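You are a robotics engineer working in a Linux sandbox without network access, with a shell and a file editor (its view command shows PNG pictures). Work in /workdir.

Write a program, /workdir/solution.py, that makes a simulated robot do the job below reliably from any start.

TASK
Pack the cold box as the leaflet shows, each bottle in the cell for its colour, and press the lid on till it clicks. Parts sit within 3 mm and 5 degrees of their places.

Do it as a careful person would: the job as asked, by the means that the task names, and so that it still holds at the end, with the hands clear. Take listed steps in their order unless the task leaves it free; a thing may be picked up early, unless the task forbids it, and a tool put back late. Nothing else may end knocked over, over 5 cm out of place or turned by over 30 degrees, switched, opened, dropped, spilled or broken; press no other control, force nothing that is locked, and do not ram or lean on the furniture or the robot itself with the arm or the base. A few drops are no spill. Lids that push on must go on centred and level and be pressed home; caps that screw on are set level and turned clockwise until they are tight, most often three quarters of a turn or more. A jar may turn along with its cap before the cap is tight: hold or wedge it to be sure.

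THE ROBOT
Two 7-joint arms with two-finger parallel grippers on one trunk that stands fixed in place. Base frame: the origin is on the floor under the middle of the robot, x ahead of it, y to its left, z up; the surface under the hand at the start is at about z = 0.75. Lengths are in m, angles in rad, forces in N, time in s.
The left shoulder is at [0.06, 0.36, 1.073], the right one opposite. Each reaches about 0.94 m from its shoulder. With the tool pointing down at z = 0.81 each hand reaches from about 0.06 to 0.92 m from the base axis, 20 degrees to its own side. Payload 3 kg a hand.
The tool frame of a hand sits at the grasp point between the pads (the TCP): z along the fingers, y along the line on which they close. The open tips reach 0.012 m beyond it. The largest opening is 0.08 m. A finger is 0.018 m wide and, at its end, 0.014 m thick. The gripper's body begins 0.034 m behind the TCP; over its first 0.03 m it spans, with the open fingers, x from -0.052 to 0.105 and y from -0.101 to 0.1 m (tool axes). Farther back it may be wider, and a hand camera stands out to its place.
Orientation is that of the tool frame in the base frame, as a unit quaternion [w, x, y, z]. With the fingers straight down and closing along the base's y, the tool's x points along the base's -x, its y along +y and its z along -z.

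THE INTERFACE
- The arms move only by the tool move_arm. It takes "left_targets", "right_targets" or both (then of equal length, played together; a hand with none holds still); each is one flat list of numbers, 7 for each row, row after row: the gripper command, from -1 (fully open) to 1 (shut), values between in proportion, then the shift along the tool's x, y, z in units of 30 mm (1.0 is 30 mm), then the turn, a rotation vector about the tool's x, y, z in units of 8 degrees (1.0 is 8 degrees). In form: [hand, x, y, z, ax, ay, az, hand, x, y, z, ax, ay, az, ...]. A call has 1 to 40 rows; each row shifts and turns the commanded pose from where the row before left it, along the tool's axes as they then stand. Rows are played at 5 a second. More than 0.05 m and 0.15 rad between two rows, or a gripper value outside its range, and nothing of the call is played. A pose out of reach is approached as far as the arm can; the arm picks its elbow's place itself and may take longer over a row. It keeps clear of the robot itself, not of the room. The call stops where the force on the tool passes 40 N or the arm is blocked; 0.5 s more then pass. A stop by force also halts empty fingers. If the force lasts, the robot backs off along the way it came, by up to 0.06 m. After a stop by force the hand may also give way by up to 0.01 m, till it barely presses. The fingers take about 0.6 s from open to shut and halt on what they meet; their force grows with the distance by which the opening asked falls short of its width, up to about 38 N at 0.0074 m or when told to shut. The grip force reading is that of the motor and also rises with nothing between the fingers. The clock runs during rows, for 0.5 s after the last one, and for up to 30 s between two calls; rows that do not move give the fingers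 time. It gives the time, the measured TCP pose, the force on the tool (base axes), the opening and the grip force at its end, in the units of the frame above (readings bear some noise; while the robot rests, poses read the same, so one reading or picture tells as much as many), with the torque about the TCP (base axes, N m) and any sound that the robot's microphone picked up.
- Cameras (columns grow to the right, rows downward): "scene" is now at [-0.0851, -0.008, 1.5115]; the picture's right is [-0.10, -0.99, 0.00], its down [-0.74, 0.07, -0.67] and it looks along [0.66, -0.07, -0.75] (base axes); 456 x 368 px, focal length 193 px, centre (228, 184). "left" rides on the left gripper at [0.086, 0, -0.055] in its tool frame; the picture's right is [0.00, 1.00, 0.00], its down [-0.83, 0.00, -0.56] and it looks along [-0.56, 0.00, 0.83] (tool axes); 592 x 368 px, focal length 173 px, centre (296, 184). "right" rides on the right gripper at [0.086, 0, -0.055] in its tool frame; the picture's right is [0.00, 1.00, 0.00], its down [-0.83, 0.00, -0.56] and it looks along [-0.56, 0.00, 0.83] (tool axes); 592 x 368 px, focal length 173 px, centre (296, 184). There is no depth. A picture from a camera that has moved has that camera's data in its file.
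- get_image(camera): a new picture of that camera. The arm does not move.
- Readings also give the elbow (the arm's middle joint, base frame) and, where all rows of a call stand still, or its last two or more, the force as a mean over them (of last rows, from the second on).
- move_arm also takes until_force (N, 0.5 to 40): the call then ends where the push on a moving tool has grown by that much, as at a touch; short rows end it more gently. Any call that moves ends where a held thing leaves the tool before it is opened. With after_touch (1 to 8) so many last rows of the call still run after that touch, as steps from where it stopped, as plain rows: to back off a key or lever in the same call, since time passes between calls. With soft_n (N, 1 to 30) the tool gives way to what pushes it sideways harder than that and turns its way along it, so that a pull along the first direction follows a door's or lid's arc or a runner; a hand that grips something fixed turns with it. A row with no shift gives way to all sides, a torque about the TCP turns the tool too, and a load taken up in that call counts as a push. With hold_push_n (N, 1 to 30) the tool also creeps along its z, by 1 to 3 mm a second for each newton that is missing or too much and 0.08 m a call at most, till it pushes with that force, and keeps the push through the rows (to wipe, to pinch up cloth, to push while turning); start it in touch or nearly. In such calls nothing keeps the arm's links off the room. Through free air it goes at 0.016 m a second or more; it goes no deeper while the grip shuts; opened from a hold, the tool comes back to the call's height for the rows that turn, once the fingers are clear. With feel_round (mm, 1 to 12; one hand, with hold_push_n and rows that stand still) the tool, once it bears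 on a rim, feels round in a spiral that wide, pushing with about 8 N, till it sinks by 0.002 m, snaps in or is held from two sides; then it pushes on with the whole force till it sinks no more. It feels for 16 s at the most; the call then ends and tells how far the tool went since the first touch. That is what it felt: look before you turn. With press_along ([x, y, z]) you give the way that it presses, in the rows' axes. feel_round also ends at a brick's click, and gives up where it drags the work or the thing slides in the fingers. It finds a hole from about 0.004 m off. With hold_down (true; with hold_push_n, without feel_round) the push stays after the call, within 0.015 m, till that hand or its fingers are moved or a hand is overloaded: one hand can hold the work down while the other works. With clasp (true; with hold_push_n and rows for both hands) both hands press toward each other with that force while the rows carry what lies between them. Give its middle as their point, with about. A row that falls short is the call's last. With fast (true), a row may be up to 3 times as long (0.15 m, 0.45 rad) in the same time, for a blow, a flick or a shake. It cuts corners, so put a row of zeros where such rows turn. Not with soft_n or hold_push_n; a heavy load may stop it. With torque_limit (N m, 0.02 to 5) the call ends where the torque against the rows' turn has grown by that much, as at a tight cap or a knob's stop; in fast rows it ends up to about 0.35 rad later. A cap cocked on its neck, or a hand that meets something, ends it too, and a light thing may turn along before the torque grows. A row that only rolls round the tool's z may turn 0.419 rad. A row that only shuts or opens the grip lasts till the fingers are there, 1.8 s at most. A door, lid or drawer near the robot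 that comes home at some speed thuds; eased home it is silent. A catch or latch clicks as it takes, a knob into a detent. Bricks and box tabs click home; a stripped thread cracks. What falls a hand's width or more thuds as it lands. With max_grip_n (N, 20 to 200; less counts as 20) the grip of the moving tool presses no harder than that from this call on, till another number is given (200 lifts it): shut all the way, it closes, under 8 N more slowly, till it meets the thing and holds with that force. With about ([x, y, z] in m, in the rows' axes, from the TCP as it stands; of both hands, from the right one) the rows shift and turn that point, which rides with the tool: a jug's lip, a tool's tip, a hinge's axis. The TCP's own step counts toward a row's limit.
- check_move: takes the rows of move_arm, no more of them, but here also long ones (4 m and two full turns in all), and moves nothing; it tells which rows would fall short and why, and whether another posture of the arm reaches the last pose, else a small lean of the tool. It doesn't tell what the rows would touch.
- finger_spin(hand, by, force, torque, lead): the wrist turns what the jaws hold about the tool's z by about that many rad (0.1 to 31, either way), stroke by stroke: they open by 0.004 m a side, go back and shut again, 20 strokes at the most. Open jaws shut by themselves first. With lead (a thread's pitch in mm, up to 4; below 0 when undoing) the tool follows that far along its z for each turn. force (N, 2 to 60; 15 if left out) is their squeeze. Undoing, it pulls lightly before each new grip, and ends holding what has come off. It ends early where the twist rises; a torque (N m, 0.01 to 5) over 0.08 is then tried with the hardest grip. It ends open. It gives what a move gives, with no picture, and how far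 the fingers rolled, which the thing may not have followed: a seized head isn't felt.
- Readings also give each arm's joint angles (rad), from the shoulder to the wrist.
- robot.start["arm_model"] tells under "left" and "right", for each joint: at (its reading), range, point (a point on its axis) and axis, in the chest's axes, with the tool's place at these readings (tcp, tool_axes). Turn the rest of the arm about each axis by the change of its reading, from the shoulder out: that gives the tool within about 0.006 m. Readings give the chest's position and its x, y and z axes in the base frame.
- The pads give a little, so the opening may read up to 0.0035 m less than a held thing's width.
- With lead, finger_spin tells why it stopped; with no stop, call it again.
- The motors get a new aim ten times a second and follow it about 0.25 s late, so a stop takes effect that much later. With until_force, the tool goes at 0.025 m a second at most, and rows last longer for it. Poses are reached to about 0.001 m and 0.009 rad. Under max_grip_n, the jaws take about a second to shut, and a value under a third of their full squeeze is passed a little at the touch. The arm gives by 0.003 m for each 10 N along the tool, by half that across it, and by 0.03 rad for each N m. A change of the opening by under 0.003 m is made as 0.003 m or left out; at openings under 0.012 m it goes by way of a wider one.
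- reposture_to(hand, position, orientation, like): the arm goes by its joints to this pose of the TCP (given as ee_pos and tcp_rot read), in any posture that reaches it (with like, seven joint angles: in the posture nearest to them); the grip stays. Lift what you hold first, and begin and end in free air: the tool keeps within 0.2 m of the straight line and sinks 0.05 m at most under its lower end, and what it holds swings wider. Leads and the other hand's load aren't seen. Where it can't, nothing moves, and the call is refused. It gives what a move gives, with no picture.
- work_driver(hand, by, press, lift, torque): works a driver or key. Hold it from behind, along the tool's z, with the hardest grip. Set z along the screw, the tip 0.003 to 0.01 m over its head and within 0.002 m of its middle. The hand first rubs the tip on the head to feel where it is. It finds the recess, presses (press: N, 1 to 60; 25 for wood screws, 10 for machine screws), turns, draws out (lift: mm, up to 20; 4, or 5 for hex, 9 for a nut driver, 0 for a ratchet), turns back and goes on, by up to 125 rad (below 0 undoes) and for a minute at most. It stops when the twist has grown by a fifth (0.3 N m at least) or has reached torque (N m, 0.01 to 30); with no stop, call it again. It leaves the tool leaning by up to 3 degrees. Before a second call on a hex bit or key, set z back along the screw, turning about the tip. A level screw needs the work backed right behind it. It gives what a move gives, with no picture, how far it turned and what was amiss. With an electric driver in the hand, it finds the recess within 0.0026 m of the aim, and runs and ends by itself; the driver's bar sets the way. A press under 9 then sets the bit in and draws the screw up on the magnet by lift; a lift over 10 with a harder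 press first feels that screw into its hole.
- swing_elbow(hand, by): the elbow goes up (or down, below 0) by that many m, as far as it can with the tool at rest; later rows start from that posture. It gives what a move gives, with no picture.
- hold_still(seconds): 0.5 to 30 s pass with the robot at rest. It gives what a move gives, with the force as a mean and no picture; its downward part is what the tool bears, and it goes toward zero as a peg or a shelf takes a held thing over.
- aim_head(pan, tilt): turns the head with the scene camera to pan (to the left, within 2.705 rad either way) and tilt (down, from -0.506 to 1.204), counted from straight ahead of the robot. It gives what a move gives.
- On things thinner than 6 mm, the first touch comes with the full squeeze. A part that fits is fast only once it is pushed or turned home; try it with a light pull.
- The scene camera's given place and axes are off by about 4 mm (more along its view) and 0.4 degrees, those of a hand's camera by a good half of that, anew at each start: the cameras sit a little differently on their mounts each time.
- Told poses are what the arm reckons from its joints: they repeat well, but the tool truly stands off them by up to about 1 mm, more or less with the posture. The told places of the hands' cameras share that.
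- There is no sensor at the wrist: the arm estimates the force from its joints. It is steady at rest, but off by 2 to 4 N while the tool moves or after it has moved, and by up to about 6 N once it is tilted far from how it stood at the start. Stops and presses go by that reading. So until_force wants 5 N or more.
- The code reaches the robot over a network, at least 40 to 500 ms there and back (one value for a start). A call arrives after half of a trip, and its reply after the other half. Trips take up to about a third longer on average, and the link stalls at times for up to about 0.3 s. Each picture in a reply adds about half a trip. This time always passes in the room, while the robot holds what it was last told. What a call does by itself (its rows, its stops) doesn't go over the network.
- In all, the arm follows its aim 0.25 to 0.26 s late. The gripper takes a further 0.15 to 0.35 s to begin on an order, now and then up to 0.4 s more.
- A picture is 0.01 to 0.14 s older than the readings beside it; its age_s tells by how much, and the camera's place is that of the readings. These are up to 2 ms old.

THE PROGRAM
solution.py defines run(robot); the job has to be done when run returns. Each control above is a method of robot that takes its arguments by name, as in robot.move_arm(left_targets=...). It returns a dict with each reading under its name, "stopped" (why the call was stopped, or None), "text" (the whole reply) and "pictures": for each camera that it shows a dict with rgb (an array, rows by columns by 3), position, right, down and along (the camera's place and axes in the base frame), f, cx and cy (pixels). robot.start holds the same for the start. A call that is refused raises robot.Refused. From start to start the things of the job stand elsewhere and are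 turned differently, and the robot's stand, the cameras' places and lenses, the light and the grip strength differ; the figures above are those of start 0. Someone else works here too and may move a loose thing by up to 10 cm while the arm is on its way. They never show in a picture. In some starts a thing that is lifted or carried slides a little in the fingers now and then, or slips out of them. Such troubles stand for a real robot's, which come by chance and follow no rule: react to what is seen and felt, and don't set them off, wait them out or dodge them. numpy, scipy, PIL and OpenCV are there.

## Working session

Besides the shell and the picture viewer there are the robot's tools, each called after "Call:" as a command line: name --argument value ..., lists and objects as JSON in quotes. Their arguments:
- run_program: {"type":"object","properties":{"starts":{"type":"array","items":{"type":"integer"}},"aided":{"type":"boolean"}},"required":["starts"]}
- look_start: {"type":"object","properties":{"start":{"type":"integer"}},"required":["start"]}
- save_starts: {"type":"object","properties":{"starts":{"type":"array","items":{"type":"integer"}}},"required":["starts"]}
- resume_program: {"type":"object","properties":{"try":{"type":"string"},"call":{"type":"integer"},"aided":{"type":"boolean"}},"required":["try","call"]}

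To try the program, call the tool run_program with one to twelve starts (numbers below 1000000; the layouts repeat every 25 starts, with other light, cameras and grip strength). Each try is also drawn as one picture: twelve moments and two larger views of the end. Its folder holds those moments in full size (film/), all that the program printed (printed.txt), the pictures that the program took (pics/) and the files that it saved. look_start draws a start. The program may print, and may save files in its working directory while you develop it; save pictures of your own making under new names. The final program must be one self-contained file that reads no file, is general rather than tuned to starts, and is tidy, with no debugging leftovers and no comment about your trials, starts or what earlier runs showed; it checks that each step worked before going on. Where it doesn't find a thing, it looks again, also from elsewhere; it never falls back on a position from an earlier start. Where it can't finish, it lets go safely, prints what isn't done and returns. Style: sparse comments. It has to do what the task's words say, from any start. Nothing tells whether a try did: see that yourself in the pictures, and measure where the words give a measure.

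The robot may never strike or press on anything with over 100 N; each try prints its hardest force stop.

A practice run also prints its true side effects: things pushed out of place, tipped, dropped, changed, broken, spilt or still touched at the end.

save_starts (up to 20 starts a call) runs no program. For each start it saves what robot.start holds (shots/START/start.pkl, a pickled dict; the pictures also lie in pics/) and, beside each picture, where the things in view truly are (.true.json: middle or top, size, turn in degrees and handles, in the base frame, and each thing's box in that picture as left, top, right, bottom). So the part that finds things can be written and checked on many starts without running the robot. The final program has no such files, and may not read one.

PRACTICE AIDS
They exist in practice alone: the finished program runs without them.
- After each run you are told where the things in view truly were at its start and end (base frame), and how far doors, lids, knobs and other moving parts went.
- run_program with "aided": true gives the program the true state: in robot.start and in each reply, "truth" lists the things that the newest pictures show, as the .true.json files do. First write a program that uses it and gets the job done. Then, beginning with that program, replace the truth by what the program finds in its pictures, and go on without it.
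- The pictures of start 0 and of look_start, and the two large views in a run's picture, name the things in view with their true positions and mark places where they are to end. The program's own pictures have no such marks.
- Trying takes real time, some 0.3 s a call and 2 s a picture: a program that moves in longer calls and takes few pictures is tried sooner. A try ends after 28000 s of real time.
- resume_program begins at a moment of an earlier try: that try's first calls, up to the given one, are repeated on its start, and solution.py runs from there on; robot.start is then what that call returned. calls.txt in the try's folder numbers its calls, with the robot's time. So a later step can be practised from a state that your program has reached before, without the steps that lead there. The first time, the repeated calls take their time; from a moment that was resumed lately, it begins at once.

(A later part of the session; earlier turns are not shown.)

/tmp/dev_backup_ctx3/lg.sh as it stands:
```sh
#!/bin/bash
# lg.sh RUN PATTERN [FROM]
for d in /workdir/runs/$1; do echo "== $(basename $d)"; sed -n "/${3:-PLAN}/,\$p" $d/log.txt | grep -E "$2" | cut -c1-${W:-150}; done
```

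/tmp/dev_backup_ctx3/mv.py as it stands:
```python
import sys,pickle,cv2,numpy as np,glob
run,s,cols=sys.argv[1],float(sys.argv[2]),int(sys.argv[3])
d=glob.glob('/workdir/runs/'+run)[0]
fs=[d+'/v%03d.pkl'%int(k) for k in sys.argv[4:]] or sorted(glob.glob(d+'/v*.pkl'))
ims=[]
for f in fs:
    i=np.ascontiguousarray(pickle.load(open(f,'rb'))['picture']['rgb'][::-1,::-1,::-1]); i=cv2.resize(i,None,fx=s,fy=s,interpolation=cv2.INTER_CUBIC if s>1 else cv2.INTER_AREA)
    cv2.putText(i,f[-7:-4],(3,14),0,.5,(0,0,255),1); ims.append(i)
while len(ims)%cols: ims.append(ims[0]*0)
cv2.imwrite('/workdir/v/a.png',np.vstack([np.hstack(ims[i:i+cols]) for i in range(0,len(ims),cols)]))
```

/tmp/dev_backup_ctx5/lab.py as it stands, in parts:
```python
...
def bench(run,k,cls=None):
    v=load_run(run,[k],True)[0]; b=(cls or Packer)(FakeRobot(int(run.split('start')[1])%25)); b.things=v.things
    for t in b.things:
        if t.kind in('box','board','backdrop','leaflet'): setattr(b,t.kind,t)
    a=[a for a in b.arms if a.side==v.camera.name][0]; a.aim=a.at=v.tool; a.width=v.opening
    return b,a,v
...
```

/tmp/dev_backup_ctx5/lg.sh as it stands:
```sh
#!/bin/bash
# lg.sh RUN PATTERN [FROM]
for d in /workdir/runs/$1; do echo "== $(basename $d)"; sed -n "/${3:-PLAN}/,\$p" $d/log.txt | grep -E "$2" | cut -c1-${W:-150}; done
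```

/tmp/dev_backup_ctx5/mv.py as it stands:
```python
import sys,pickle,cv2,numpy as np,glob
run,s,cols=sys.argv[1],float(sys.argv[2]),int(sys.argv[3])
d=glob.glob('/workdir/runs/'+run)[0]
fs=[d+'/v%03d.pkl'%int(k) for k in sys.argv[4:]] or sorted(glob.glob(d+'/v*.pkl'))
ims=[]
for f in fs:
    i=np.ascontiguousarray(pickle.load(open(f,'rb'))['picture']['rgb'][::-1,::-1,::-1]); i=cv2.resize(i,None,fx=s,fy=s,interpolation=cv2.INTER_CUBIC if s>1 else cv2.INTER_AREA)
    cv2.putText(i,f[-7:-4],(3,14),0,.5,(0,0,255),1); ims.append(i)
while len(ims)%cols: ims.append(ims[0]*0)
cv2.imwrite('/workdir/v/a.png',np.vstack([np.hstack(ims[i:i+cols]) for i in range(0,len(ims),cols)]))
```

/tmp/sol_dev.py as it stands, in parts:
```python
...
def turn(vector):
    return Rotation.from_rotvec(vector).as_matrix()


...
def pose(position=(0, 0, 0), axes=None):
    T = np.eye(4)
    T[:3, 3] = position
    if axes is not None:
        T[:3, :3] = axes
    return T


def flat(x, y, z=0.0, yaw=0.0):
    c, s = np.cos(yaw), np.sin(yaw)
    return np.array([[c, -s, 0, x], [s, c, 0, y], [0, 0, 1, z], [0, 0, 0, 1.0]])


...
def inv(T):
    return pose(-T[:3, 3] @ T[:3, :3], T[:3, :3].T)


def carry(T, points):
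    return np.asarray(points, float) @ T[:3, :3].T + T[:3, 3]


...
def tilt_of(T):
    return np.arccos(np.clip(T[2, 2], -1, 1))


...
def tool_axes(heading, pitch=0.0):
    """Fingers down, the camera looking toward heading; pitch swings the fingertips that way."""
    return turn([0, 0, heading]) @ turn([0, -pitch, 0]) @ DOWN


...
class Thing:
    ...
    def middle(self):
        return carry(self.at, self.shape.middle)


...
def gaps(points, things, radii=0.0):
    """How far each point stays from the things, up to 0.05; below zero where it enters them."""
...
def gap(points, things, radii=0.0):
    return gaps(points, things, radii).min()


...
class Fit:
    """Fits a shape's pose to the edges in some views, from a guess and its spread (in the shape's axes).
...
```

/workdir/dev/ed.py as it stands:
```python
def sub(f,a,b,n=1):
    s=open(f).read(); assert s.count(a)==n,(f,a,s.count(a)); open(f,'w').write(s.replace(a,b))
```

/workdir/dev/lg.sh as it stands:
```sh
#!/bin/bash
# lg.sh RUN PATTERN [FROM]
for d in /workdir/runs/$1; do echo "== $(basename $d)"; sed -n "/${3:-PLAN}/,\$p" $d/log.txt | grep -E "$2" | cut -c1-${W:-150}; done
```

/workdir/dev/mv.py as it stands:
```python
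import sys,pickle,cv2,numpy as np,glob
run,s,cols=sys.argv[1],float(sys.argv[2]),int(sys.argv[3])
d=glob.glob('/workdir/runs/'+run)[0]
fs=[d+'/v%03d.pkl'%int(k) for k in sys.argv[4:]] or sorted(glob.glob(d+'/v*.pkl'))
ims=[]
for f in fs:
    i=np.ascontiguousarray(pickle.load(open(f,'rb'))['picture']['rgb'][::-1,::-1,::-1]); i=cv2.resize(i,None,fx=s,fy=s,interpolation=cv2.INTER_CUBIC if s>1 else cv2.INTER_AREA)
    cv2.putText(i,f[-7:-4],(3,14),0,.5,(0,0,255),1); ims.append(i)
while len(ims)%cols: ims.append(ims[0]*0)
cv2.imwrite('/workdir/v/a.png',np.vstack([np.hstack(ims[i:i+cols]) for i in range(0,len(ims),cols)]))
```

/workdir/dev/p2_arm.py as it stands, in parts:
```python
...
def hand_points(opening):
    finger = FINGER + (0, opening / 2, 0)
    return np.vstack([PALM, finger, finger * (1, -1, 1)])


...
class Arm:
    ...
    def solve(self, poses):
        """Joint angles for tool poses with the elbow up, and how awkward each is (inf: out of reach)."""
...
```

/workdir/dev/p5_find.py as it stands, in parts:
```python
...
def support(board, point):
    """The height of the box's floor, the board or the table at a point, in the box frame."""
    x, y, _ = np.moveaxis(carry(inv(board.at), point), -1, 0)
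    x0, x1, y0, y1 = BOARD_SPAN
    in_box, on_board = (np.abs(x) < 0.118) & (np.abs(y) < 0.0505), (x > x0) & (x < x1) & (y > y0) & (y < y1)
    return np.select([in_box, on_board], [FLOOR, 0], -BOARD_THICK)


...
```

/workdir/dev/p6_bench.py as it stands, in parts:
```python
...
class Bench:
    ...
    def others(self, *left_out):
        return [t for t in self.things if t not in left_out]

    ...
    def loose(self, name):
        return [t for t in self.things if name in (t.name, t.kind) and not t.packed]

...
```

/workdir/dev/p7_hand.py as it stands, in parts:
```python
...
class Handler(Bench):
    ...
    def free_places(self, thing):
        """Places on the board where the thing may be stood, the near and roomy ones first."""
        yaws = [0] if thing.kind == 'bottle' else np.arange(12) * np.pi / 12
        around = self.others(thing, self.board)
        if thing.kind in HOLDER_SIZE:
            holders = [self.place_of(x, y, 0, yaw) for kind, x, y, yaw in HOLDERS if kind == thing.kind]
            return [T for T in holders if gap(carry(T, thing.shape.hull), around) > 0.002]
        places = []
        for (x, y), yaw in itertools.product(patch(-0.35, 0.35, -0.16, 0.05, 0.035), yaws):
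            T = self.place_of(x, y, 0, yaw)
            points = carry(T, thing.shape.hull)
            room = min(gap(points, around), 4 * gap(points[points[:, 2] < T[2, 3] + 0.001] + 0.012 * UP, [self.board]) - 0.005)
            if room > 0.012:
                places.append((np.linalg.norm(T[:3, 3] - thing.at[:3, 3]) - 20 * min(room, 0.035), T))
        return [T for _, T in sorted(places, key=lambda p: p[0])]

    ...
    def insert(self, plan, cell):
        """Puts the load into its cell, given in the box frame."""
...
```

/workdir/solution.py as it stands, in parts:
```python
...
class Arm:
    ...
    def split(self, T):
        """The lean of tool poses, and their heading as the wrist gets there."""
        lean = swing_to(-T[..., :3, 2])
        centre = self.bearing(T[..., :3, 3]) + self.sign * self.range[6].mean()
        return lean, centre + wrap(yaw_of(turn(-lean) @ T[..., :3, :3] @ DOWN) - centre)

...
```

```bash
cd /workdir/dev; W=175 ./lg.sh '051_start18' 'PLAN|STAGE|DRAW|drawn|down|STOP|SOUND|check|DESC' | head -48
```

```text
== 051_start18
 48.3 #28 v12 PLAN long divider right [0.0 0.0 52.0] lean 0 skew 180 drop 0.028 cost 0.361 from [-30.0 -124.0 0.0] tilt 0.0679 to [-0.2 -0.5 16.0]
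 91.4 #46 v16 down [0.1 -0.4 27.5] [0.6 -0.2 0.8] False
 97.9 #51 v18 check long divider 0.935 275 [0.1 0.5 0.0 -4.7 14.0 0.9] [0.4 0.3 0.5 7.6 3.2 1.3] 1
 97.9 #51 v18 PLAN short divider right [0.0 0.0 55.0] lean 0 skew 180 drop 0.019 cost 0.354 from [35.0 -180.0 0.0] tilt 0.0679 to [-24.6 0.2 15.9]
144.4 #71 v22 down [-0.6 -0.5 18.9] [-0.9 1.5 -0.2] False
151.0 #76 v24 check short divider 0.902 134 [0.1 0.3 -0.7 3.7 2.2 6.0] [0.5 0.5 0.9 16.0 5.7 2.6] 1
151.0 #76 v24 PLAN short divider left [0.0 0.0 52.0] lean 0 skew 180 drop 0.019 cost 0.315 from [-95.0 -180.0 0.0] tilt 0.0679 to [25.1 -0.8 16.2]
204.2 #97 v28 down [-0.2 -0.6 18.3] [0.1 0.2 -0.9] False
210.7 #102 v30 check short divider 0.941 174 [0.9 0.2 0.8 5.9 3.1 2.3] [0.5 0.3 0.8 3.8 5.2 2.4] 1
210.7 #102 v30 PLAN ice pack left [0.0 0.0 79.5] lean 10 skew 0 drop 0.006 cost 0.85 from [315.0 -147.0 0.0] tilt 0.0679 to [-107.4 -2.0 16.1]
253.9 #120 v34 down [0.2 -0.5 6.3] [-0.5 3.3 -3.4] False
257.0 #123 v35 check ice pack 0.946 87 [-0.1 -0.3 0.6 -6.5 -9.6 0.5] [0.8 0.5 0.9 9.2 15.0 2.3] 1
257.0 #123 v35 PLAN ice pack left [0.0 0.0 79.5] lean 0 skew 0 drop 0.006 cost 0.471 from [235.0 -147.0 0.0] tilt 0.0679 to [107.5 -0.5 16.1]
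296.3 #141 v39 down [-0.2 -0.3 4.8] [-0.7 1.6 -1.9] False
299.2 #144 v40 check ice pack 0.941 80 [-0.6 -0.0 -0.2 4.2 -5.8 1.3] [0.8 0.5 1.0 10.8 18.0 2.5] 1
299.2 #144 v40 PLAN logger right [3.0 0.0 85.0] lean 0 skew 165 drop 0 cost 0.404 from [145.0 -137.0 0.0] tilt 0.0679 to [86.1 -28.0 16.6]
333.4 #159 v43 down [-0.1 -0.2 1.0] [-0.5 0.3 2.1] True
336.2 #162 v44 check logger 0.76 20 [-0.1 0.0 -0.2 -4.2 7.6 -0.0] [1.0 0.6 2.2 14.9 31.7 10.0] 1
336.2 #162 v44 PLAN pink bottle left [0.0 0.0 86.5] lean 12 skew 90 drop 0 cost 0.159 from [275.5 -37.6 -0.0] tilt 0.31 to [-51.0 25.7 16.0]
364.6 #176 v47 down [0.3 -1.3 -0.4] [-2.1 2.5 -0.3] False
367.8 #179 v48 check pink bottle 0.844 95 [0.0 -0.8 -1.0 5.1 50.1 0.0] [0.7 0.4 1.0 4.2 10.5 10.0] 1
367.8 #179 v48 PLAN yellow bottle right [0.0 0.0 86.5] lean 0 skew 150 drop 0 cost 0.000355 from [174.2 49.7 0.1] tilt 0.0551 to [0.3 24.4 16.0]
396.0 #192 v51 down [-0.1 -0.6 1.2] [-0.5 1.5 0.8] True
399.0 #195 v52 check yellow bottle 0.781 97 [0.5 -0.2 1.1 3.6 15.8 -0.0] [0.8 0.4 1.4 4.2 12.9 10.0] 1
399.0 #195 v52 PLAN green bottle right [0.0 0.0 86.5] lean 0 skew 135 drop 0 cost 0.00334 from [323.1 76.7 0.5] tilt 0.845 to [51.4 26.0 15.4]
421.6 #207 v55 down [0.1 0.3 1.4] [-0.8 0.2 -0.9] True
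424.4 #210 v56 check green bottle 0.749 91 [-0.0 0.4 1.9 -6.5 13.3 -0.0] [0.8 0.4 1.4 4.4 12.0 10.0] 1
424.4 #210 v56 STAGE yellow bottle right [4.0 0.0 86.5] lean -90 skew 165 drop 0 cost 6.14 from [421.4 -48.2 12.8] tilt 90.5 to [350.0 -55.0 0.0]
457.0 #222 v58 PLAN yellow bottle left [0.0 0.0 86.5] lean 0 skew 30 drop 0 cost 0.000229 from [350.0 -55.0 0.0] tilt 0.0679 to [-50.4 -26.6 15.7]
472.6 #227 v59 DESC [1.2 -2.7 0.8 -0.1 2.8 -2.5] [-0.9 2.2 -1.5] None
487.2 #236 v62 down [0.4 -1.5 0.1] [0.5 3.2 0.3] True
490.3 #239 v63 check yellow bottle 0.768 87 [0.1 -1.3 0.4 -4.7 -14.4 -0.0] [0.9 0.4 1.4 4.5 12.0 10.0] 1
490.3 #239 v63 PLAN green bottle left [0.0 0.0 86.5] lean 0 skew 75 drop 0 cost 0.00831 from [377.2 -192.0 -0.2] tilt 0.36 to [-0.1 -27.3 15.7]
512.2 #251 v66 down [-0.2 -0.6 0.5] [-1.6 3.3 2.3] False
515.9 #254 v67 check green bottle 0.765 78 [0.4 0.4 1.1 -8.0 -6.9 -0.0] [0.8 0.4 1.4 5.6 12.9 10.0] 1
515.9 #254 v67 PLAN pink bottle right [0.0 0.0 86.5] lean 0 skew 150 drop 0 cost 0.00593 from [234.6 61.1 0.2] tilt 0.34 to [51.2 -25.6 15.0]
543.7 #268 v70 down [0.1 0.7 0.9] [0.0 0.1 3.7] False
547.2 #271 v71 check pink bottle 0.685 79 [0.3 0.8 1.2 -20.3 -8.5 -0.0] [0.9 0.4 1.4 6.3 12.7 10.0] 1
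547.2 #271 v71 STAGE lid left [-28.0 0.0 68.0] lean 30 skew 0 drop 0 cost 3.31 from [-358.6 -64.3 -0.1] tilt 0.137 to [-280.0 -160.0 0.0]
590.5 #286 v74 PLAN lid left [0.0 0.0 68.0] lean 0 skew 0 drop 0 cost 0.368 from [-280.0 -160.0 0.0] tilt 0.0679 to [0.6 0.4 73.2]
635.2 #310 v79 down [-0.4 -1.7 4.4] [-3.0 0.8 8.1] False
652.6 #318 v81 down [2.8 -3.6 10.1] [-2.6 1.5 2.0] True
668.8 #326 v83 down [3.6 -1.3 14.7] [0.2 2.2 1.1] True
686.0 #334 v85 down [4.3 -2.4 13.1] [-1.4 0.0 3.0] True
703.2 #342 v87 down [5.5 0.5 14.5] [0.5 0.7 3.3] True
720.0 #350 v89 down [5.9 -0.2 14.9] [0.6 2.3 2.3] True
738.7 #362 v93 PLAN lid left [0.0 0.0 68.0] lean 0 skew 180 drop 0 cost 0.359 from [-277.6 -160.6 -1.1] tilt 4.17 to [-0.0 -0.5 74.4]
```

```bash
cd /workdir/dev; cat > t33.py <<'EOF'
from lab import *
import lab; lab.VERB=False
run=sys.argv[1]
for k in map(int,sys.argv[2:]):
    b,a,v=bench(run,k)
    o=[]
    for s in (1,3):
        f=Fit(b.box.shape,b.board.at,np.array((0.0015*s,0.0015*s,0.001,0.003,0.003,0.005*s)),[v],b.others(b.box),jitter=0)
        o.append('%s m%.2f n%d merit %.0f'%((f.moved*1e3).round(1),f.match,f.count,f.merit))
    print(k,v.camera.name[0],*o)
EOF
python t33.py 051_start18 16 22 28 35 40 46 50 54 58 62 66 70 71 72 75 76 94 113 122
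```

```text
Traceback (most recent call last):
  File "/workdir/dev/t33.py", line 5, in <module>
    b,a,v=bench(run,k)
          ~~~~~^^^^^^^
  File "/workdir/dev/lab.py", line 54, in bench
    v=load_run(run,[k],True)[0]; b=(cls or Packer)(FakeRobot(int(run.split('start')[1])%25)); b.things=v.things
                                                   ~~~~~~~~~^^^^^^^^^^^^^^^^^^^^^^^^^^^^^^^
  File "/workdir/dev/lab.py", line 25, in __init__
    def __init__(s,i): s.start=pickle.load(open(f'/workdir/shots/{i}/start.pkl','rb'))
                                           ~~~~^^^^^^^^^^^^^^^^^^^^^^^^^^^^^^^^^^^^^^
FileNotFoundError: [Errno 2] No such file or directory: '/workdir/shots/18/start.pkl'
```

Call:
save_starts --starts '[15,16,17,18,19,20,21,22,23,24]'

```text
shots/15: start.pkl, pics/000_scene.true.json, pics/000_right.true.json, pics/000_left.true.json
shots/16: start.pkl, pics/000_scene.true.json, pics/000_right.true.json, pics/000_left.true.json
shots/17: start.pkl, pics/000_scene.true.json, pics/000_right.true.json, pics/000_left.true.json
shots/18: start.pkl, pics/000_scene.true.json, pics/000_right.true.json, pics/000_left.true.json
shots/19: start.pkl, pics/000_scene.true.json, pics/000_right.true.json, pics/000_left.true.json
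shots/20: start.pkl, pics/000_scene.true.json, pics/000_right.true.json, pics/000_left.true.json
shots/21: start.pkl, pics/000_scene.true.json, pics/000_right.true.json, pics/000_left.true.json
shots/22: start.pkl, pics/000_scene.true.json, pics/000_right.true.json, pics/000_left.true.json
shots/23: start.pkl, pics/000_scene.true.json, pics/000_right.true.json, pics/000_left.true.json
shots/24: start.pkl, pics/000_scene.true.json, pics/000_right.true.json, pics/000_left.true.json
```

```bash
cd /workdir/dev; python t33.py 051_start18 62 66 70 71 72 73 74 75 76 80 94 95 113 114 122;  python mv.py 051_start18 1.0 3 74 76 77 79 80 95
```

```text
62 l [ -0.2  -1.   -0.6 -10.9  -0.1   4.8] m0.75 n281 merit 121 [ -0.3  -1.   -0.6 -10.8   0.4   5.1] m0.75 n280 merit 122
66 l [ 0.   0.2 -1.1 -7.1  1.9  7.4] m0.79 n295 merit 142 [ 0.1  0.2 -1.1 -6.8  2.3  7.7] m0.79 n294 merit 142
70 r [ 0.6  0.2 -0.8 -6.   0.3  2.9] m0.83 n309 merit 160 [ 0.6  0.2 -0.8 -6.   0.4  3. ] m0.83 n308 merit 160
71 r [ 0.5 -0.  -0.3 -6.4 -0.2  3.5] m0.83 n329 merit 171 [ 0.5 -0.  -0.3 -6.4 -0.1  3.7] m0.84 n329 merit 172
72 l [0. 0. 0. 0. 0. 0.] m0.00 n0 merit 0 [0. 0. 0. 0. 0. 0.] m0.00 n0 merit 0
73 l [ 0.4 -0.9 -0.8 -0.1 -1.4  0.6] m0.85 n34 merit 22 [-1.6 -3.5 -0.2  0.1 -1.2  2.2] m0.86 n40 merit 26
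74 l [0. 0. 0. 0. 0. 0.] m0.00 n0 merit 0 [0. 0. 0. 0. 0. 0.] m0.00 n0 merit 0
75 l [ 0.  -0.7  0.4 -6.3 -0.3  5.4] m0.77 n254 merit 121 [ 0.1 -0.7  0.4 -6.4  0.4  6. ] m0.78 n253 merit 121
76 l [ 0.4  1.3 -0.4 -1.2 -0.7  3.2] m0.95 n105 merit 72 [ 1.   1.8 -0.7 -1.  -1.1  2.4] m0.95 n105 merit 73
80 l [0. 0. 0. 0. 0. 0.] m0.00 n0 merit 0 [0. 0. 0. 0. 0. 0.] m0.00 n0 merit 0
94 l [-0.3  2.7  0.2 -5.5  0.3 -3.6] m0.75 n252 merit 114 [-0.3  2.7  0.2 -5.2 -0.4 -3.9] m0.75 n252 merit 115
95 l [-1.5  3.2 -0.  -0.7  1.9 -0.7] m0.82 n99 merit 52 [-1.4  3.9 -0.3 -0.3  0.3 -6.2] m0.81 n98 merit 53
113 l [-0.1  4.8 -0.  -2.1  0.3 -5.7] m0.79 n253 merit 119 [ -1.    5.    0.   -6.6   0.2 -12.7] m0.79 n255 merit 124
114 l [-2.1  4.6  0.1 -0.7  2.9 -0.6] m0.86 n98 merit 52 [ -1.8   5.9  -0.4  -0.6   0.9 -10.2] m0.87 n95 merit 56
122 l [-0.4  4.4 -0.  -0.  -0.2  0.7] m0.82 n23 merit 12 [ -1.3 -10.5  -0.1   0.1  -0.1  -3.5] m0.37 n144 merit -3
```

View /workdir/v/a.png

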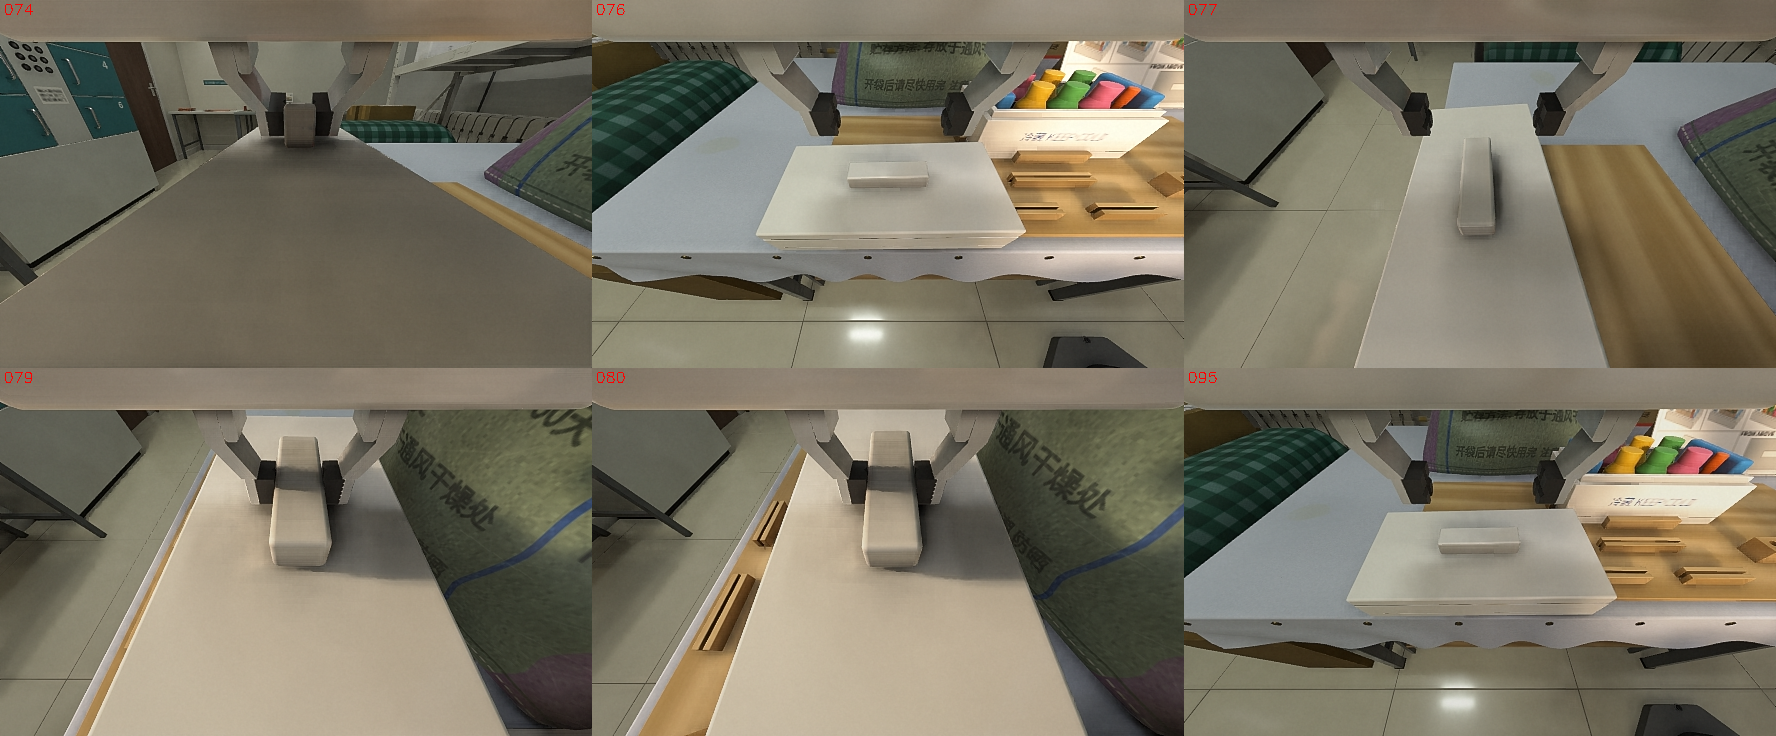

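```bash
cd /workdir/dev; for d in ../runs/03[3-7]* ../runs/048* ../runs/051*; do [ -f $d/log.txt ] && echo "$(basename $d) $(sed -n '/PLAN lid/,$p' $d/log.txt | grep -E 'PLAN lid|slope|TROUBLE' | sed -E 's/.*PLAN lid (.)[a-z]* (\[[^]]*\]) lean ([-0-9]*) skew ([-0-9]*).*/P\1 \3/; s/.*slope ([^ ]*) (\[[^]]*\]).*/s\1 \2/; s/.*TROUBLE.*/T/' | tr '\n' ' ')"; done | grep ' P' | cut -c5-150 | awk '{n=gsub(/ s/," s"); if (n>1) print; else {c++; print > "/tmp/single.txt"}} END {print c, "single"}'; cat /tmp/single.txt | sed -E 's/.* s([^ ]*) \[(.*)\].*/\1 \2/' | python -c "
import sys,numpy as np
X=np.array([[float(v) for v in l.split()] for l in sys.stdin if len(l.split())==4 and l[0] in '-0123456789' and 'start' not in l]); print(X.mean(0),X.std(0))"
cat > x.py <<'EOF'
def run(robot):
    r = robot.get_image(camera='left')
    T = r['truth']; T = T['things'] if isinstance(T, dict) else T
    for t in T:
        if t['name'] in ('cold box lid', 'cold box'): print(t)
EOF
cp x.py ../solution.py
```

```text
start25 Pl -30 s-31.4 [-1.9 0.6 4.9] s-1.12 [0.3 0.4 2.0] 
start18 Pl 0 s89 [4.4 -3.5 5.1] s57.1 [5.5 -3.5 10.3] s0.47 [3.3 -1.2 14.7] s35.7 [5.8 -2.5 13.2] s0.702 [5.1 0.7 14.5] s-0.172 [5.7 -0.1 14.9] T 
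42 single
[ 1.00536585 -0.22439024  0.06097561  3.12195122] [3.80364235 0.57244895 0.41840466 1.29624452]
```

Call:
resume_program --try "051_start18" --call 305 --aided true

```text
start 18: the program ran to its end; ended at 618 s after 1 calls; force stops 0; side effects: cold lid is still touched; picture: runs/053_start18/film.png
truly, at the start (base frame, m): long divider middle [0.672, 0.077, 0.787], turned -135.0 degrees; short divider middle [0.679, 0.163, 0.787], turned -135.0 degrees; short divider middle [0.587, 0.071, 0.787], turned -135.0 degrees; ice pack middle [0.469, -0.094, 0.802], turned -135.0 degrees; ice pack middle [0.412, -0.151, 0.802], turned -135.0 degrees; pink yoghurt bottle middle [0.617, -0.241, 0.805], turned -47.0 degrees; yellow yoghurt bottle middle [0.373, -0.326, 0.771], turned 131.0 degrees; green yoghurt bottle middle [0.337, -0.163, 0.805], turned 110.0 degrees; yellow yoghurt bottle middle [0.652, -0.191, 0.805], turned -39.0 degrees; green yoghurt bottle middle [0.566, -0.314, 0.805], turned 111.0 degrees; pink yoghurt bottle middle [0.518, -0.2, 0.805], turned -135.0 degrees; temperature logger middle [0.54, -0.037, 0.803], turned -135.0 degrees; cold box lid middle [0.947, 0.267, 0.795], turned 147.0 degrees; cold box leaflet middle [0.659, -0.444, 0.883], turned -135.0 degrees; cold box middle [0.739, -0.032, 0.801], turned -135.0 degrees; packing board middle [0.695, 0.012, 0.767], turned -135.0 degrees
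truly, at the end (base frame, m): cold box lid middle [0.738, -0.031, 0.893], turned -135.0 degrees; cold box middle [0.741, -0.033, 0.801], turned -135.0 degrees; packing board middle [0.697, 0.011, 0.767], turned -135.0 degrees; woven sack middle [1.023, -0.167, 1.122]; cold box leaflet middle [0.659, -0.444, 0.883], turned -135.0 degrees
{'name': 'cold box lid', 'centre': [0.738, -0.031, 0.893], 'size': [0.268, 0.133, 0.072], 'yaw': -135.0, 'tilt': 1, 'foot_top_z': [0.855, 0.931]}
{'name': 'cold box', 'centre': [0.741, -0.033, 0.801], 'size': [0.268, 0.133, 0.084], 'yaw': -135.0, 'tilt': 0, 'foot_top_z': [0.759, 0.843]}
```

```bash
cd /workdir/dev; for d in ../runs/03[3-7]* ../runs/048* ../runs/051*; do [ -f $d/log.txt ] && grep -E 'STAGE lid|DRAW' $d/log.txt | sed -E "s/^.* v[0-9]+ /$(basename $d) /" | sed -E 's/ (drop|tilt) [^ ]*//g'; done | cut -c1-150; sed -n '/^def find_lid/,/^def find_leaflet/p' p5_find.py
```

```text
033_start27 DRAW [19.9 -37.0 64.7] 25.8 [-4.0 -59.9 0.0]
033_start27 DRAW [70.0 -27.1 64.7] 25.8 [56.4 -20.4 -0.0]
033_start27 STAGE lid left [0.0 0.0 68.0] lean -30 skew -18 cost 4.65 from [-265.8 -147.1 0.5] to [-280.0 -160.0 -0.0]
033_start36 STAGE lid left [28.0 0.0 68.0] lean -48 skew -34 cost 7.93 from [-318.4 -62.9 0.3] to [-245.0 -160.0 0.0]
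033_start38 STAGE lid left [-15.0 0.0 68.0] lean 20 skew 180 cost 3.09 from [-306.5 -143.5 -0.6] to [350.0 -20.0 0.0]
033_start39 STAGE lid left [-28.0 0.0 68.0] lean 30 skew 0 cost 4.34 from [-297.1 -50.2 0.6] to [350.0 15.0 0.0]
036_start55 STAGE lid left [15.0 0.0 68.0] lean -40 skew -34 cost 6.19 from [-317.8 -4.1 0.3] to [-245.0 -160.0 0.0]
036_start55 STAGE lid left [15.0 0.0 68.0] lean -40 skew 180 cost 3.9 from [-317.3 5.4 0.4] to [-245.0 -160.0 0.0]
036_start56 STAGE lid left [-28.0 0.0 68.0] lean 30 skew 0 cost 4.08 from [-270.4 -62.9 1.1] to [315.0 15.0 0.0]
036_start56 STAGE lid left [-28.0 0.0 68.0] lean 30 skew 0 cost 4.11 from [-271.8 -62.0 1.0] to [315.0 15.0 0.0]
036_start61 STAGE lid left [28.0 0.0 68.0] lean -48 skew -34 cost 8.06 from [-318.2 -61.9 -0.1] to [-245.0 -160.0 0.0]
036_start61 STAGE lid left [28.0 0.0 68.0] lean -48 skew 180 cost 5.22 from [-288.4 -48.8 -9.3] to [-245.0 -160.0 0.0]
036_start61 STAGE lid left [15.0 0.0 68.0] lean -40 skew 180 cost 3.71 from [-290.4 -80.8 -4.0] to [-280.0 -160.0 0.0]
036_start61 STAGE lid left [15.0 0.0 68.0] lean -40 skew 180 cost 3.72 from [-285.4 -82.2 -2.8] to [-280.0 -160.0 0.0]
036_start61 STAGE lid left [-15.0 0.0 68.0] lean 20 skew 34 cost 4.6 from [-250.1 -59.3 -1.5] to [-280.0 -125.0 0.0]
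037_start80 STAGE lid left [15.0 0.0 68.0] lean -40 skew -34 cost 6.24 from [-318.6 -4.0 -0.1] to [-245.0 -160.0 0.0]
037_start88 STAGE lid left [-15.0 0.0 68.0] lean 20 skew 0 cost 3.06 from [-306.5 -141.6 0.6] to [350.0 -20.0 0.0]
048_start105 STAGE lid left [15.0 0.0 68.0] lean -48 skew -34 cost 6.4 from [-318.7 -5.2 -0.0] to [-245.0 -160.0 0.0]
048_start113 STAGE lid left [-15.0 0.0 68.0] lean 20 skew 180 cost 3.08 from [-306.9 -141.7 0.9] to [350.0 -20.0 0.0]
048_start114 STAGE lid left [-28.0 0.0 68.0] lean 30 skew 0 cost 4.31 from [-295.6 -49.8 1.3] to [350.0 15.0 0.0]
051_start18 STAGE lid left [-28.0 0.0 68.0] lean 30 skew 0 cost 3.31 from [-358.6 -64.3 -0.1] to [-280.0 -160.0 0.0]
051_start19 DRAW [-58.7 -37.4 64.7] 25.8 [15.8 -57.9 0.0]
051_start19 STAGE lid left [28.0 0.0 68.0] lean -30 skew -162 cost 5.02 from [-355.6 -90.0 -0.5] to [-280.0 -160.0 0.0]
051_start20 STAGE lid left [15.0 0.0 68.0] lean -48 skew -34 cost 7.81 from [-334.0 -84.8 -0.1] to [315.0 -20.0 -0.0]
051_start22 DRAW [-9.4 -37.1 64.7] 25.8 [12.6 -58.7 0.0]
051_start22 DRAW [10.7 -37.1 64.7] 25.8 [12.8 -58.6 0.0]
def find_lid(board, views, things):
    plane = Plane(board.at, -0.55, 0.55, -0.25, 0.2, 0.008)
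    allowed = (np.abs(plane.x) > 0.19) | (np.abs(plane.y) > 0.12)
    for view in views:
        allowed &= View.sample(view.usable, view.project(plane.points(LID_BODY))) > 0
    if not allowed.any():
        return None
    lines = outline(0.1342, 0.0666, LID_BODY) + outline(0.1342, 0.0666, 0) + outline(0.0444, 0.0126, LID_TOP)
    face = np.insert(patch(-0.11, 0.11, -0.045, 0.045, 0.044), 2, LID_BODY, axis=1)
    guesses = search_edges(lines, face, 'white', plane, 0, np.radians(np.arange(0, 180, 5)), views, 5, allowed)
    return best_fit(SHAPES['lid'], guesses, (0.01, 0.01, 0.004, 0.03, 0.03, 0.08), views, things)


def support(board, point):
    """The height of the box's floor, the board or the table at a point, in the box frame."""
    x, y, _ = np.moveaxis(carry(inv(board.at), point), -1, 0)
    x0, x1, y0, y1 = BOARD_SPAN
    in_box, on_board = (np.abs(x) < 0.118) & (np.abs(y) < 0.0505), (x > x0) & (x < x1) & (y > y0) & (y < y1)
    return np.select([in_box, on_board], [FLOOR, 0], -BOARD_THICK)


def levelled(T):
    """The same pose of a round thing, spun so that its y axis is level."""
    axis = T[:3, 2]
    return pose(T[:3, 3], turn([0, 0, np.arctan2(axis[1], axis[0])]) @ turn([0, tilt_of(T), 0]))


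BOTTLE_CORE = np.array([(0, 0, z) for z in (0.008, 0.025, 0.045, 0.062, 0.075, 0.086)]
                       + [(r * np.cos(a), r * np.sin(a), z) for r, z in ((0.015, 0.01), (0.015, 0.055), (0.009, 0.085))
                          for a in np.arange(4) * np.pi / 2])


def colour_volumes(plane, heights, views, things):
    """For each bottle colour, how well all views agree that a cell is filled with it."""
    points = np.stack([plane.points(z) for z in heights]).reshape(-1, 3)
    maps = [view.colours() for view in views]
    pixels = [view.project(points) for view in views]
    votes = {c: np.array([View.sample(m[c], p) for m, p in zip(maps, pixels)]) for c in (*FLAVOURS, 'white')}
    coloured = sum(votes[c] for c in FLAVOURS)
    likely = coloured.sum(0) > 0.9
    seen = np.zeros(coloured.shape, bool)
    seen[:, likely] = [in_sight(view, points[likely], things)[1] for view in views]
    volumes = {}
    for colour in FLAVOURS:
        weight = seen * np.clip(1 - 0.7 * (coloured - votes[colour]) - 0.4 * votes['white'], 0, 1)
        volumes[colour] = ((weight * votes[colour]).sum(0) / (weight.sum(0) + 0.4)).reshape(len(heights), *plane.x.shape)
    return volumes


def find_bottles(board, views, things, wanted):
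    """Bottles of the wanted colours that stand, lean or lie among the other things, the clearest first."""
    plane = Plane(board.at, -0.6, 0.7, -0.27, 0.25, 0.006)
    heights = np.arange(-0.006, 0.1, plane.cell)
    volumes = colour_volumes(plane, heights, views, things)
    stances = [np.eye(3)] + [turn([0, 0, yaw]) @ turn([0, tilt, 0]) for tilt in np.radians((25, 38, 50, 63, 76, 90))
                             for yaw in np.arange(24) * np.pi / 12]
    shape, corner = SHAPES['bottle'], np.array([plane.x[0, 0], plane.y[0, 0], heights[0]])
    cells = np.stack(np.meshgrid(heights, plane.y[:, 0], plane.x[0], indexing='ij')[::-1], -1)
    wanted, found = list(wanted), []

    def candidates(colour):
        volume, props = volumes[colour], solid(things + found)
        rows, cols = np.nonzero(volume[2:10].max(0) > 0.4)
        spots = np.c_[plane.x[rows, cols], plane.y[rows, cols], np.zeros(len(rows))]
        options = []
        for axes in stances if len(spots) else []:
            feet = spots - axes @ shape.middle
            feet[:, 2] = support(board, carry(board.at, feet * 0.5 + spots * 0.5)) + 0.0211 * np.hypot(*axes[:2, 2])
            index = np.round((feet[:, None] + BOTTLE_CORE @ axes.T - corner) / plane.cell).astype(int)[..., ::-1]
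            scores = volume[tuple(np.moveaxis(np.clip(index, 0, np.array(volume.shape) - 1), -1, 0))].mean(1)
            if 0.1 < axes[2, 2] < 1:
                cap_room = gaps(carry(board.at, feet + 0.08 * axes[:, 2]), props)
                scores *= 1 - 0.4 * ramp(np.abs(cap_room - 0.018), 0.007, 0.014)
            options.append((scores.max(), board.at @ pose(feet[scores.argmax()], axes)))
        return sorted(options, key=lambda o: -o[0])

    while wanted:
        colour, options = max(((c, candidates(c)) for c in set(wanted)), key=lambda o: o[1][0][0] if o[1] else 0)
        if not options or options[0][0] < 0.38:
            break
        middle, guesses = carry(options[0][1], shape.middle), []
        for score, T in options:
            if (score > 0.7 * options[0][0] and np.linalg.norm(carry(T, shape.middle) - middle) < 0.045
                    and all(T[:3, 2] @ other[:3, 2] < 0.96 for other in guesses)):
                guesses.append(T)
        fit = None
        for guess in guesses[:8]:
            other = fit_bottle(guess, board, views, things + found, 0.005)
            fit = other if fit is None or other.merit > fit.merit else fit
            if fit.match > 0.8:
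                break
        bottle = Thing('bottle', fit.at, colour)
        dev('bottle', colour, options[0][0], fit.match, carry(inv(board.at), bottle.middle()) * 1e3, np.degrees(tilt_of(fit.at)))  #DEV
        local = carry(inv(inv(board.at) @ fit.at), cells) - shape.middle
        for volume in volumes.values():
            volume[(np.hypot(local[..., 0], local[..., 1]) < 0.026) & (np.abs(local[..., 2]) < 0.052)] = 0
        if fit.match > 0.4:
            found.append(bottle)
            wanted.remove(colour)
    return found


def fit_bottle(guess, board, views, things, spread):
    """Fits a loose bottle, which stands on the board or the table unless it clearly lies or leans on something."""
    shape = SHAPES['bottle']
    if tilt_of(guess) > 0.15:
        fit = Fit(shape, guess, (spread, spread, spread, 25 * spread, 25 * spread, 0), views, things)
        if tilt_of(fit.at) > 0.2:
            room = gaps(carry(fit.at, shape.hull), solid(things))
            unsteady = max(abs(room[shape.hull[:, 2] < 0.03].min()), abs(room[shape.hull[:, 2] > 0.045].min()))
            dev('   steady', unsteady * 1e3, fit.match, fit.merit, np.degrees(tilt_of(fit.at)))  #DEV
            fit.merit -= 0.2 * fit.count * ramp(unsteady, 0.004, 0.014)
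            fit.at = levelled(fit.at)
            return fit
        guess = fit.at
    x, y, _ = carry(inv(board.at), carry(guess, shape.middle))
    standing = board.at @ flat(x, y, support(board, guess[:3, 3]))
    return Fit(shape, standing, (spread, spread, 0.001, 0.01, 0.01, 0), views, things)


def silhouette_search(shape, middle, views, masks, things):
    """The pose near a point in which the shape's bounding block covers most of the colour and little else."""
    random, half = np.random.default_rng(0), np.ptp(shape.hull, axis=0) / 2
    sheaves = []
    for view, mask in zip(views, masks):
        eye = view.eye[:3, 3]
        across = np.linalg.svd((middle - eye)[None])[2][1:]
        spots = middle + 0.03 * unit(eye - middle) + patch(-0.075, 0.075, -0.075, 0.075, 0.003 + half.min() / 8) @ across
        pixels, seen = in_sight(view, spots, things)
        votes = View.sample(mask, pixels)
        counted = (votes > 0) | (votes < 0) & seen
        sheaves.append((eye, (spots - eye)[counted].astype(np.float32), votes[counted]))

    def score(places, axes):
        total = 0
        for eye, rays, votes in sheaves:
            start = np.einsum('nij,ni->nj', axes, eye - places).astype(np.float32)[..., None]
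            slow = 1 / (axes.transpose(0, 2, 1).astype(np.float32) @ rays.T + 1e-9)
            cross, depth = -start * slow, half[:, None].astype(np.float32) * np.abs(slow)
            total = total + ((cross - depth).max(1) < (cross + depth).min(1)) @ votes
        return total

    places, axes = middle + 0.012 * random.normal(size=(900, 3)), Rotation.random(900, random_state=0).as_matrix()
    for size, kept in zip(np.geomspace(1, 0.08, 12), np.geomspace(30, 1, 12).astype(int)):
        best = np.tile(np.argsort(-score(places, axes))[:kept], 240 // kept)
        steps = size * random.normal(size=(len(best), 6)) * (np.arange(len(best)) >= kept)[:, None]
        places, axes = places[best] + 0.009 * steps[:, :3], axes[best] @ turn(0.25 * steps[:, 3:])
    return pose(places[0], axes[0]) @ pose(-shape.middle)


def find_fallen(thing, board, views, things):
    """The fit of an ice pack, a bottle or the logger that may have come to rest in any way; or None."""
    shape, masks = thing.shape, []
    for view in views:
        maps = view.colours()
        masks.append(2 * cv2.morphologyEx(maps[thing.colour], cv2.MORPH_CLOSE, np.ones((3, 3))) - view.usable)
        if thing.kind == 'bottle':
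            masks[-1] += 0.7 * maps['white']
        for twin in (t for t in things if t.name == thing.name):
            pixels, seen = in_sight(view, carry(twin.at, shape.hull), [t for t in things if t is not twin])
            if seen.any():
                cv2.fillConvexPoly(masks[-1], cv2.convexHull(pixels[seen].round().astype(np.int32)), 0)
    plane, heights = Plane(board.at, -0.6, 0.7, -0.27, 0.25, 0.006), np.arange(0, 0.15, 0.006)
    points = np.stack([plane.points(z) for z in heights])
    votes = np.array([View.sample(mask, view.project(points)) for view, mask in zip(views, masks)])
    likely = np.maximum(votes, 0).sum(0) > 1.2
    votes = votes[:, likely] * [in_sight(view, points[likely], things)[1] for view in views]
    volume = np.zeros(likely.shape)
    volume[likely] = np.maximum(0, votes.sum(0) / (np.abs(votes).sum(0) + 0.7)) ** 3
    volume = gaussian_filter(volume, 3, mode='constant')
    if not volume.any():
        return None
    T = silhouette_search(shape, points.reshape(-1, 3)[volume.argmax()], views, masks, things)
    quarters = (0, 2) if isinstance(shape, Round) else (0, 1)
    guesses = [T @ pose(shape.middle, turn([0, k * np.pi / 2, 0])) @ pose(-shape.middle) for k in quarters]
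    fit = best_fit(shape, guesses, (0.004, 0.004, 0.005, 0.08, 0.08, 0.06), views, things)
    fit = Fit(shape, fit.at, (0.002, 0.002, 0.002, 0.03, 0.03, 0.03), views, things)
    if isinstance(shape, Round):
        fit.at = levelled(fit.at)
    elif fit.at[2, 2] < 0:
        fit.at = fit.at @ EDGES[4] @ inv(EDGES[0])
    return fit
```

```bash
cd /workdir/dev; cat > /tmp/e.py <<'EOF'
import sys; sys.path.insert(0,'.')
from ed import sub
sub('p7_hand.py','''        places = []
        for (x, y), yaw''','''        places, corners = [], thing.shape.hull.max(0) * [(1, 1, 0), (1, -1, 0), (-1, 1, 0), (-1, -1, 0)]
        for (x, y), yaw''')
sub('p7_hand.py','''            if room > 0.012:
''','''            if room > 0.012 and np.sum(support(self.board, carry(T, corners)) == 0) > 1:
''')
EOF
python /tmp/e.py; cat > t32.py <<'EOF'
from lab import *
import lab; lab.VERB=False
b,a,v=bench('048_start104',100)
th=max(b.loose('bottle'),key=lambda t:carry(inv(b.board.at),t.middle())[1]*(tilt_of(t.at)>1.3))
for y in (0.104,0.110):
    th.at=b.board.at@pose((0.363,y,0.0122),turn([0,-np.pi/2,0]))
    print('y',y)
    res=[]
    for w,zs,gape in ((0.0294,(0.0865,0.083),.004),(0.0424,(0.05,0.02),.004)):
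      P=hand_points(w+2*gape)
      for z in zs:
        for lean in (45,54,63,72,81,90,99,108):
          for way in (1,-1):
            for back in (0,.004,.007,.010):
                S=pose((0,0,z),tool_axes(0,np.radians(way*lean)))@pose((0,0,-back))
                Ts=np.array([th.at@flat(0,0,0,s)@S for s in np.radians(np.arange(0,360,3))])
                Ts=Ts[Ts[:,2,2]<-.4]
                if not len(Ts): continue
                R=gaps(np.vstack([carry(T,P) for T in Ts]),b.things).reshape(len(Ts),-1).min(1)
                i=R.argmax()
                if R[i]>-0.004:
                    G=[(gap(carry(Ts[i],P),[t]),t.kind) for t in b.things]
                    res.append((round(R[i]*1e3,1),w,z,way*lean,back,np.degrees(np.arcsin(Ts[i][2,1])).round(),[x.solve([Ts[i]])[1].round(1)[0] for x in b.arms],(R>0.001).sum(),min(G)[1]))
    for back in (0,.004,.007,.010):
      for w in (0.0294,0.0424):
        for r in [r for r in sorted(res,reverse=True) if r[4]==back and r[1]==w][:2]: print(r)
EOF
python t32.py | sed 's/np.float64//g; s/np.int64//g'
```

```text
y 0.104
((-4.0), 0.0294, 0.0865, 90, 0.004, (-15.0), [(inf), (0.0)], (0), 'board')
((-4.0), 0.0294, 0.0865, -90, 0.004, (15.0), [(inf), (inf)], (0), 'board')
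((-1.1), 0.0294, 0.0865, 90, 0.007, (-15.0), [(inf), (0.0)], (0), 'board')
((-1.1), 0.0294, 0.0865, -90, 0.007, (15.0), [(inf), (inf)], (0), 'board')
((-2.8), 0.0424, 0.05, 90, 0.007, (-15.0), [(inf), (0.0)], (0), 'board')
((-2.8), 0.0424, 0.05, -90, 0.007, (15.0), [(inf), (inf)], (0), 'board')
((1.8), 0.0294, 0.0865, 90, 0.01, (-15.0), [(inf), (0.0)], (1), 'leaflet')
((1.8), 0.0294, 0.0865, -90, 0.01, (15.0), [(inf), (inf)], (1), 'leaflet')
((0.1), 0.0424, 0.05, 90, 0.01, (-15.0), [(inf), (0.0)], (0), 'board')
((0.1), 0.0424, 0.05, -90, 0.01, (15.0), [(inf), (inf)], (0), 'board')
y 0.11
((-2.7), 0.0294, 0.0865, 90, 0, (-21.0), [(inf), (0.0)], (0), 'board')
((-2.7), 0.0294, 0.0865, -90, 0, (21.0), [(inf), (0.8)], (0), 'board')
((-2.2), 0.0294, 0.0865, 90, 0.004, (-27.0), [(inf), (0.1)], (0), 'board')
((-2.2), 0.0294, 0.0865, -90, 0.004, (27.0), [(inf), (0.5)], (0), 'board')
((-2.4), 0.0294, 0.0865, 90, 0.007, (-30.0), [(inf), (0.1)], (0), 'board')
((-2.4), 0.0294, 0.0865, -90, 0.007, (30.0), [(inf), (0.4)], (0), 'board')
((0.2), 0.0294, 0.0865, 90, 0.01, (-18.0), [(inf), (0.0)], (0), 'board')
((0.2), 0.0294, 0.0865, -90, 0.01, (18.0), [(inf), (1.0)], (0), 'board')
((-1.8), 0.0424, 0.05, 90, 0.01, (-18.0), [(inf), (0.0)], (0), 'board')
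((-1.8), 0.0424, 0.05, -90, 0.01, (18.0), [(inf), (1.0)], (0), 'board')
```

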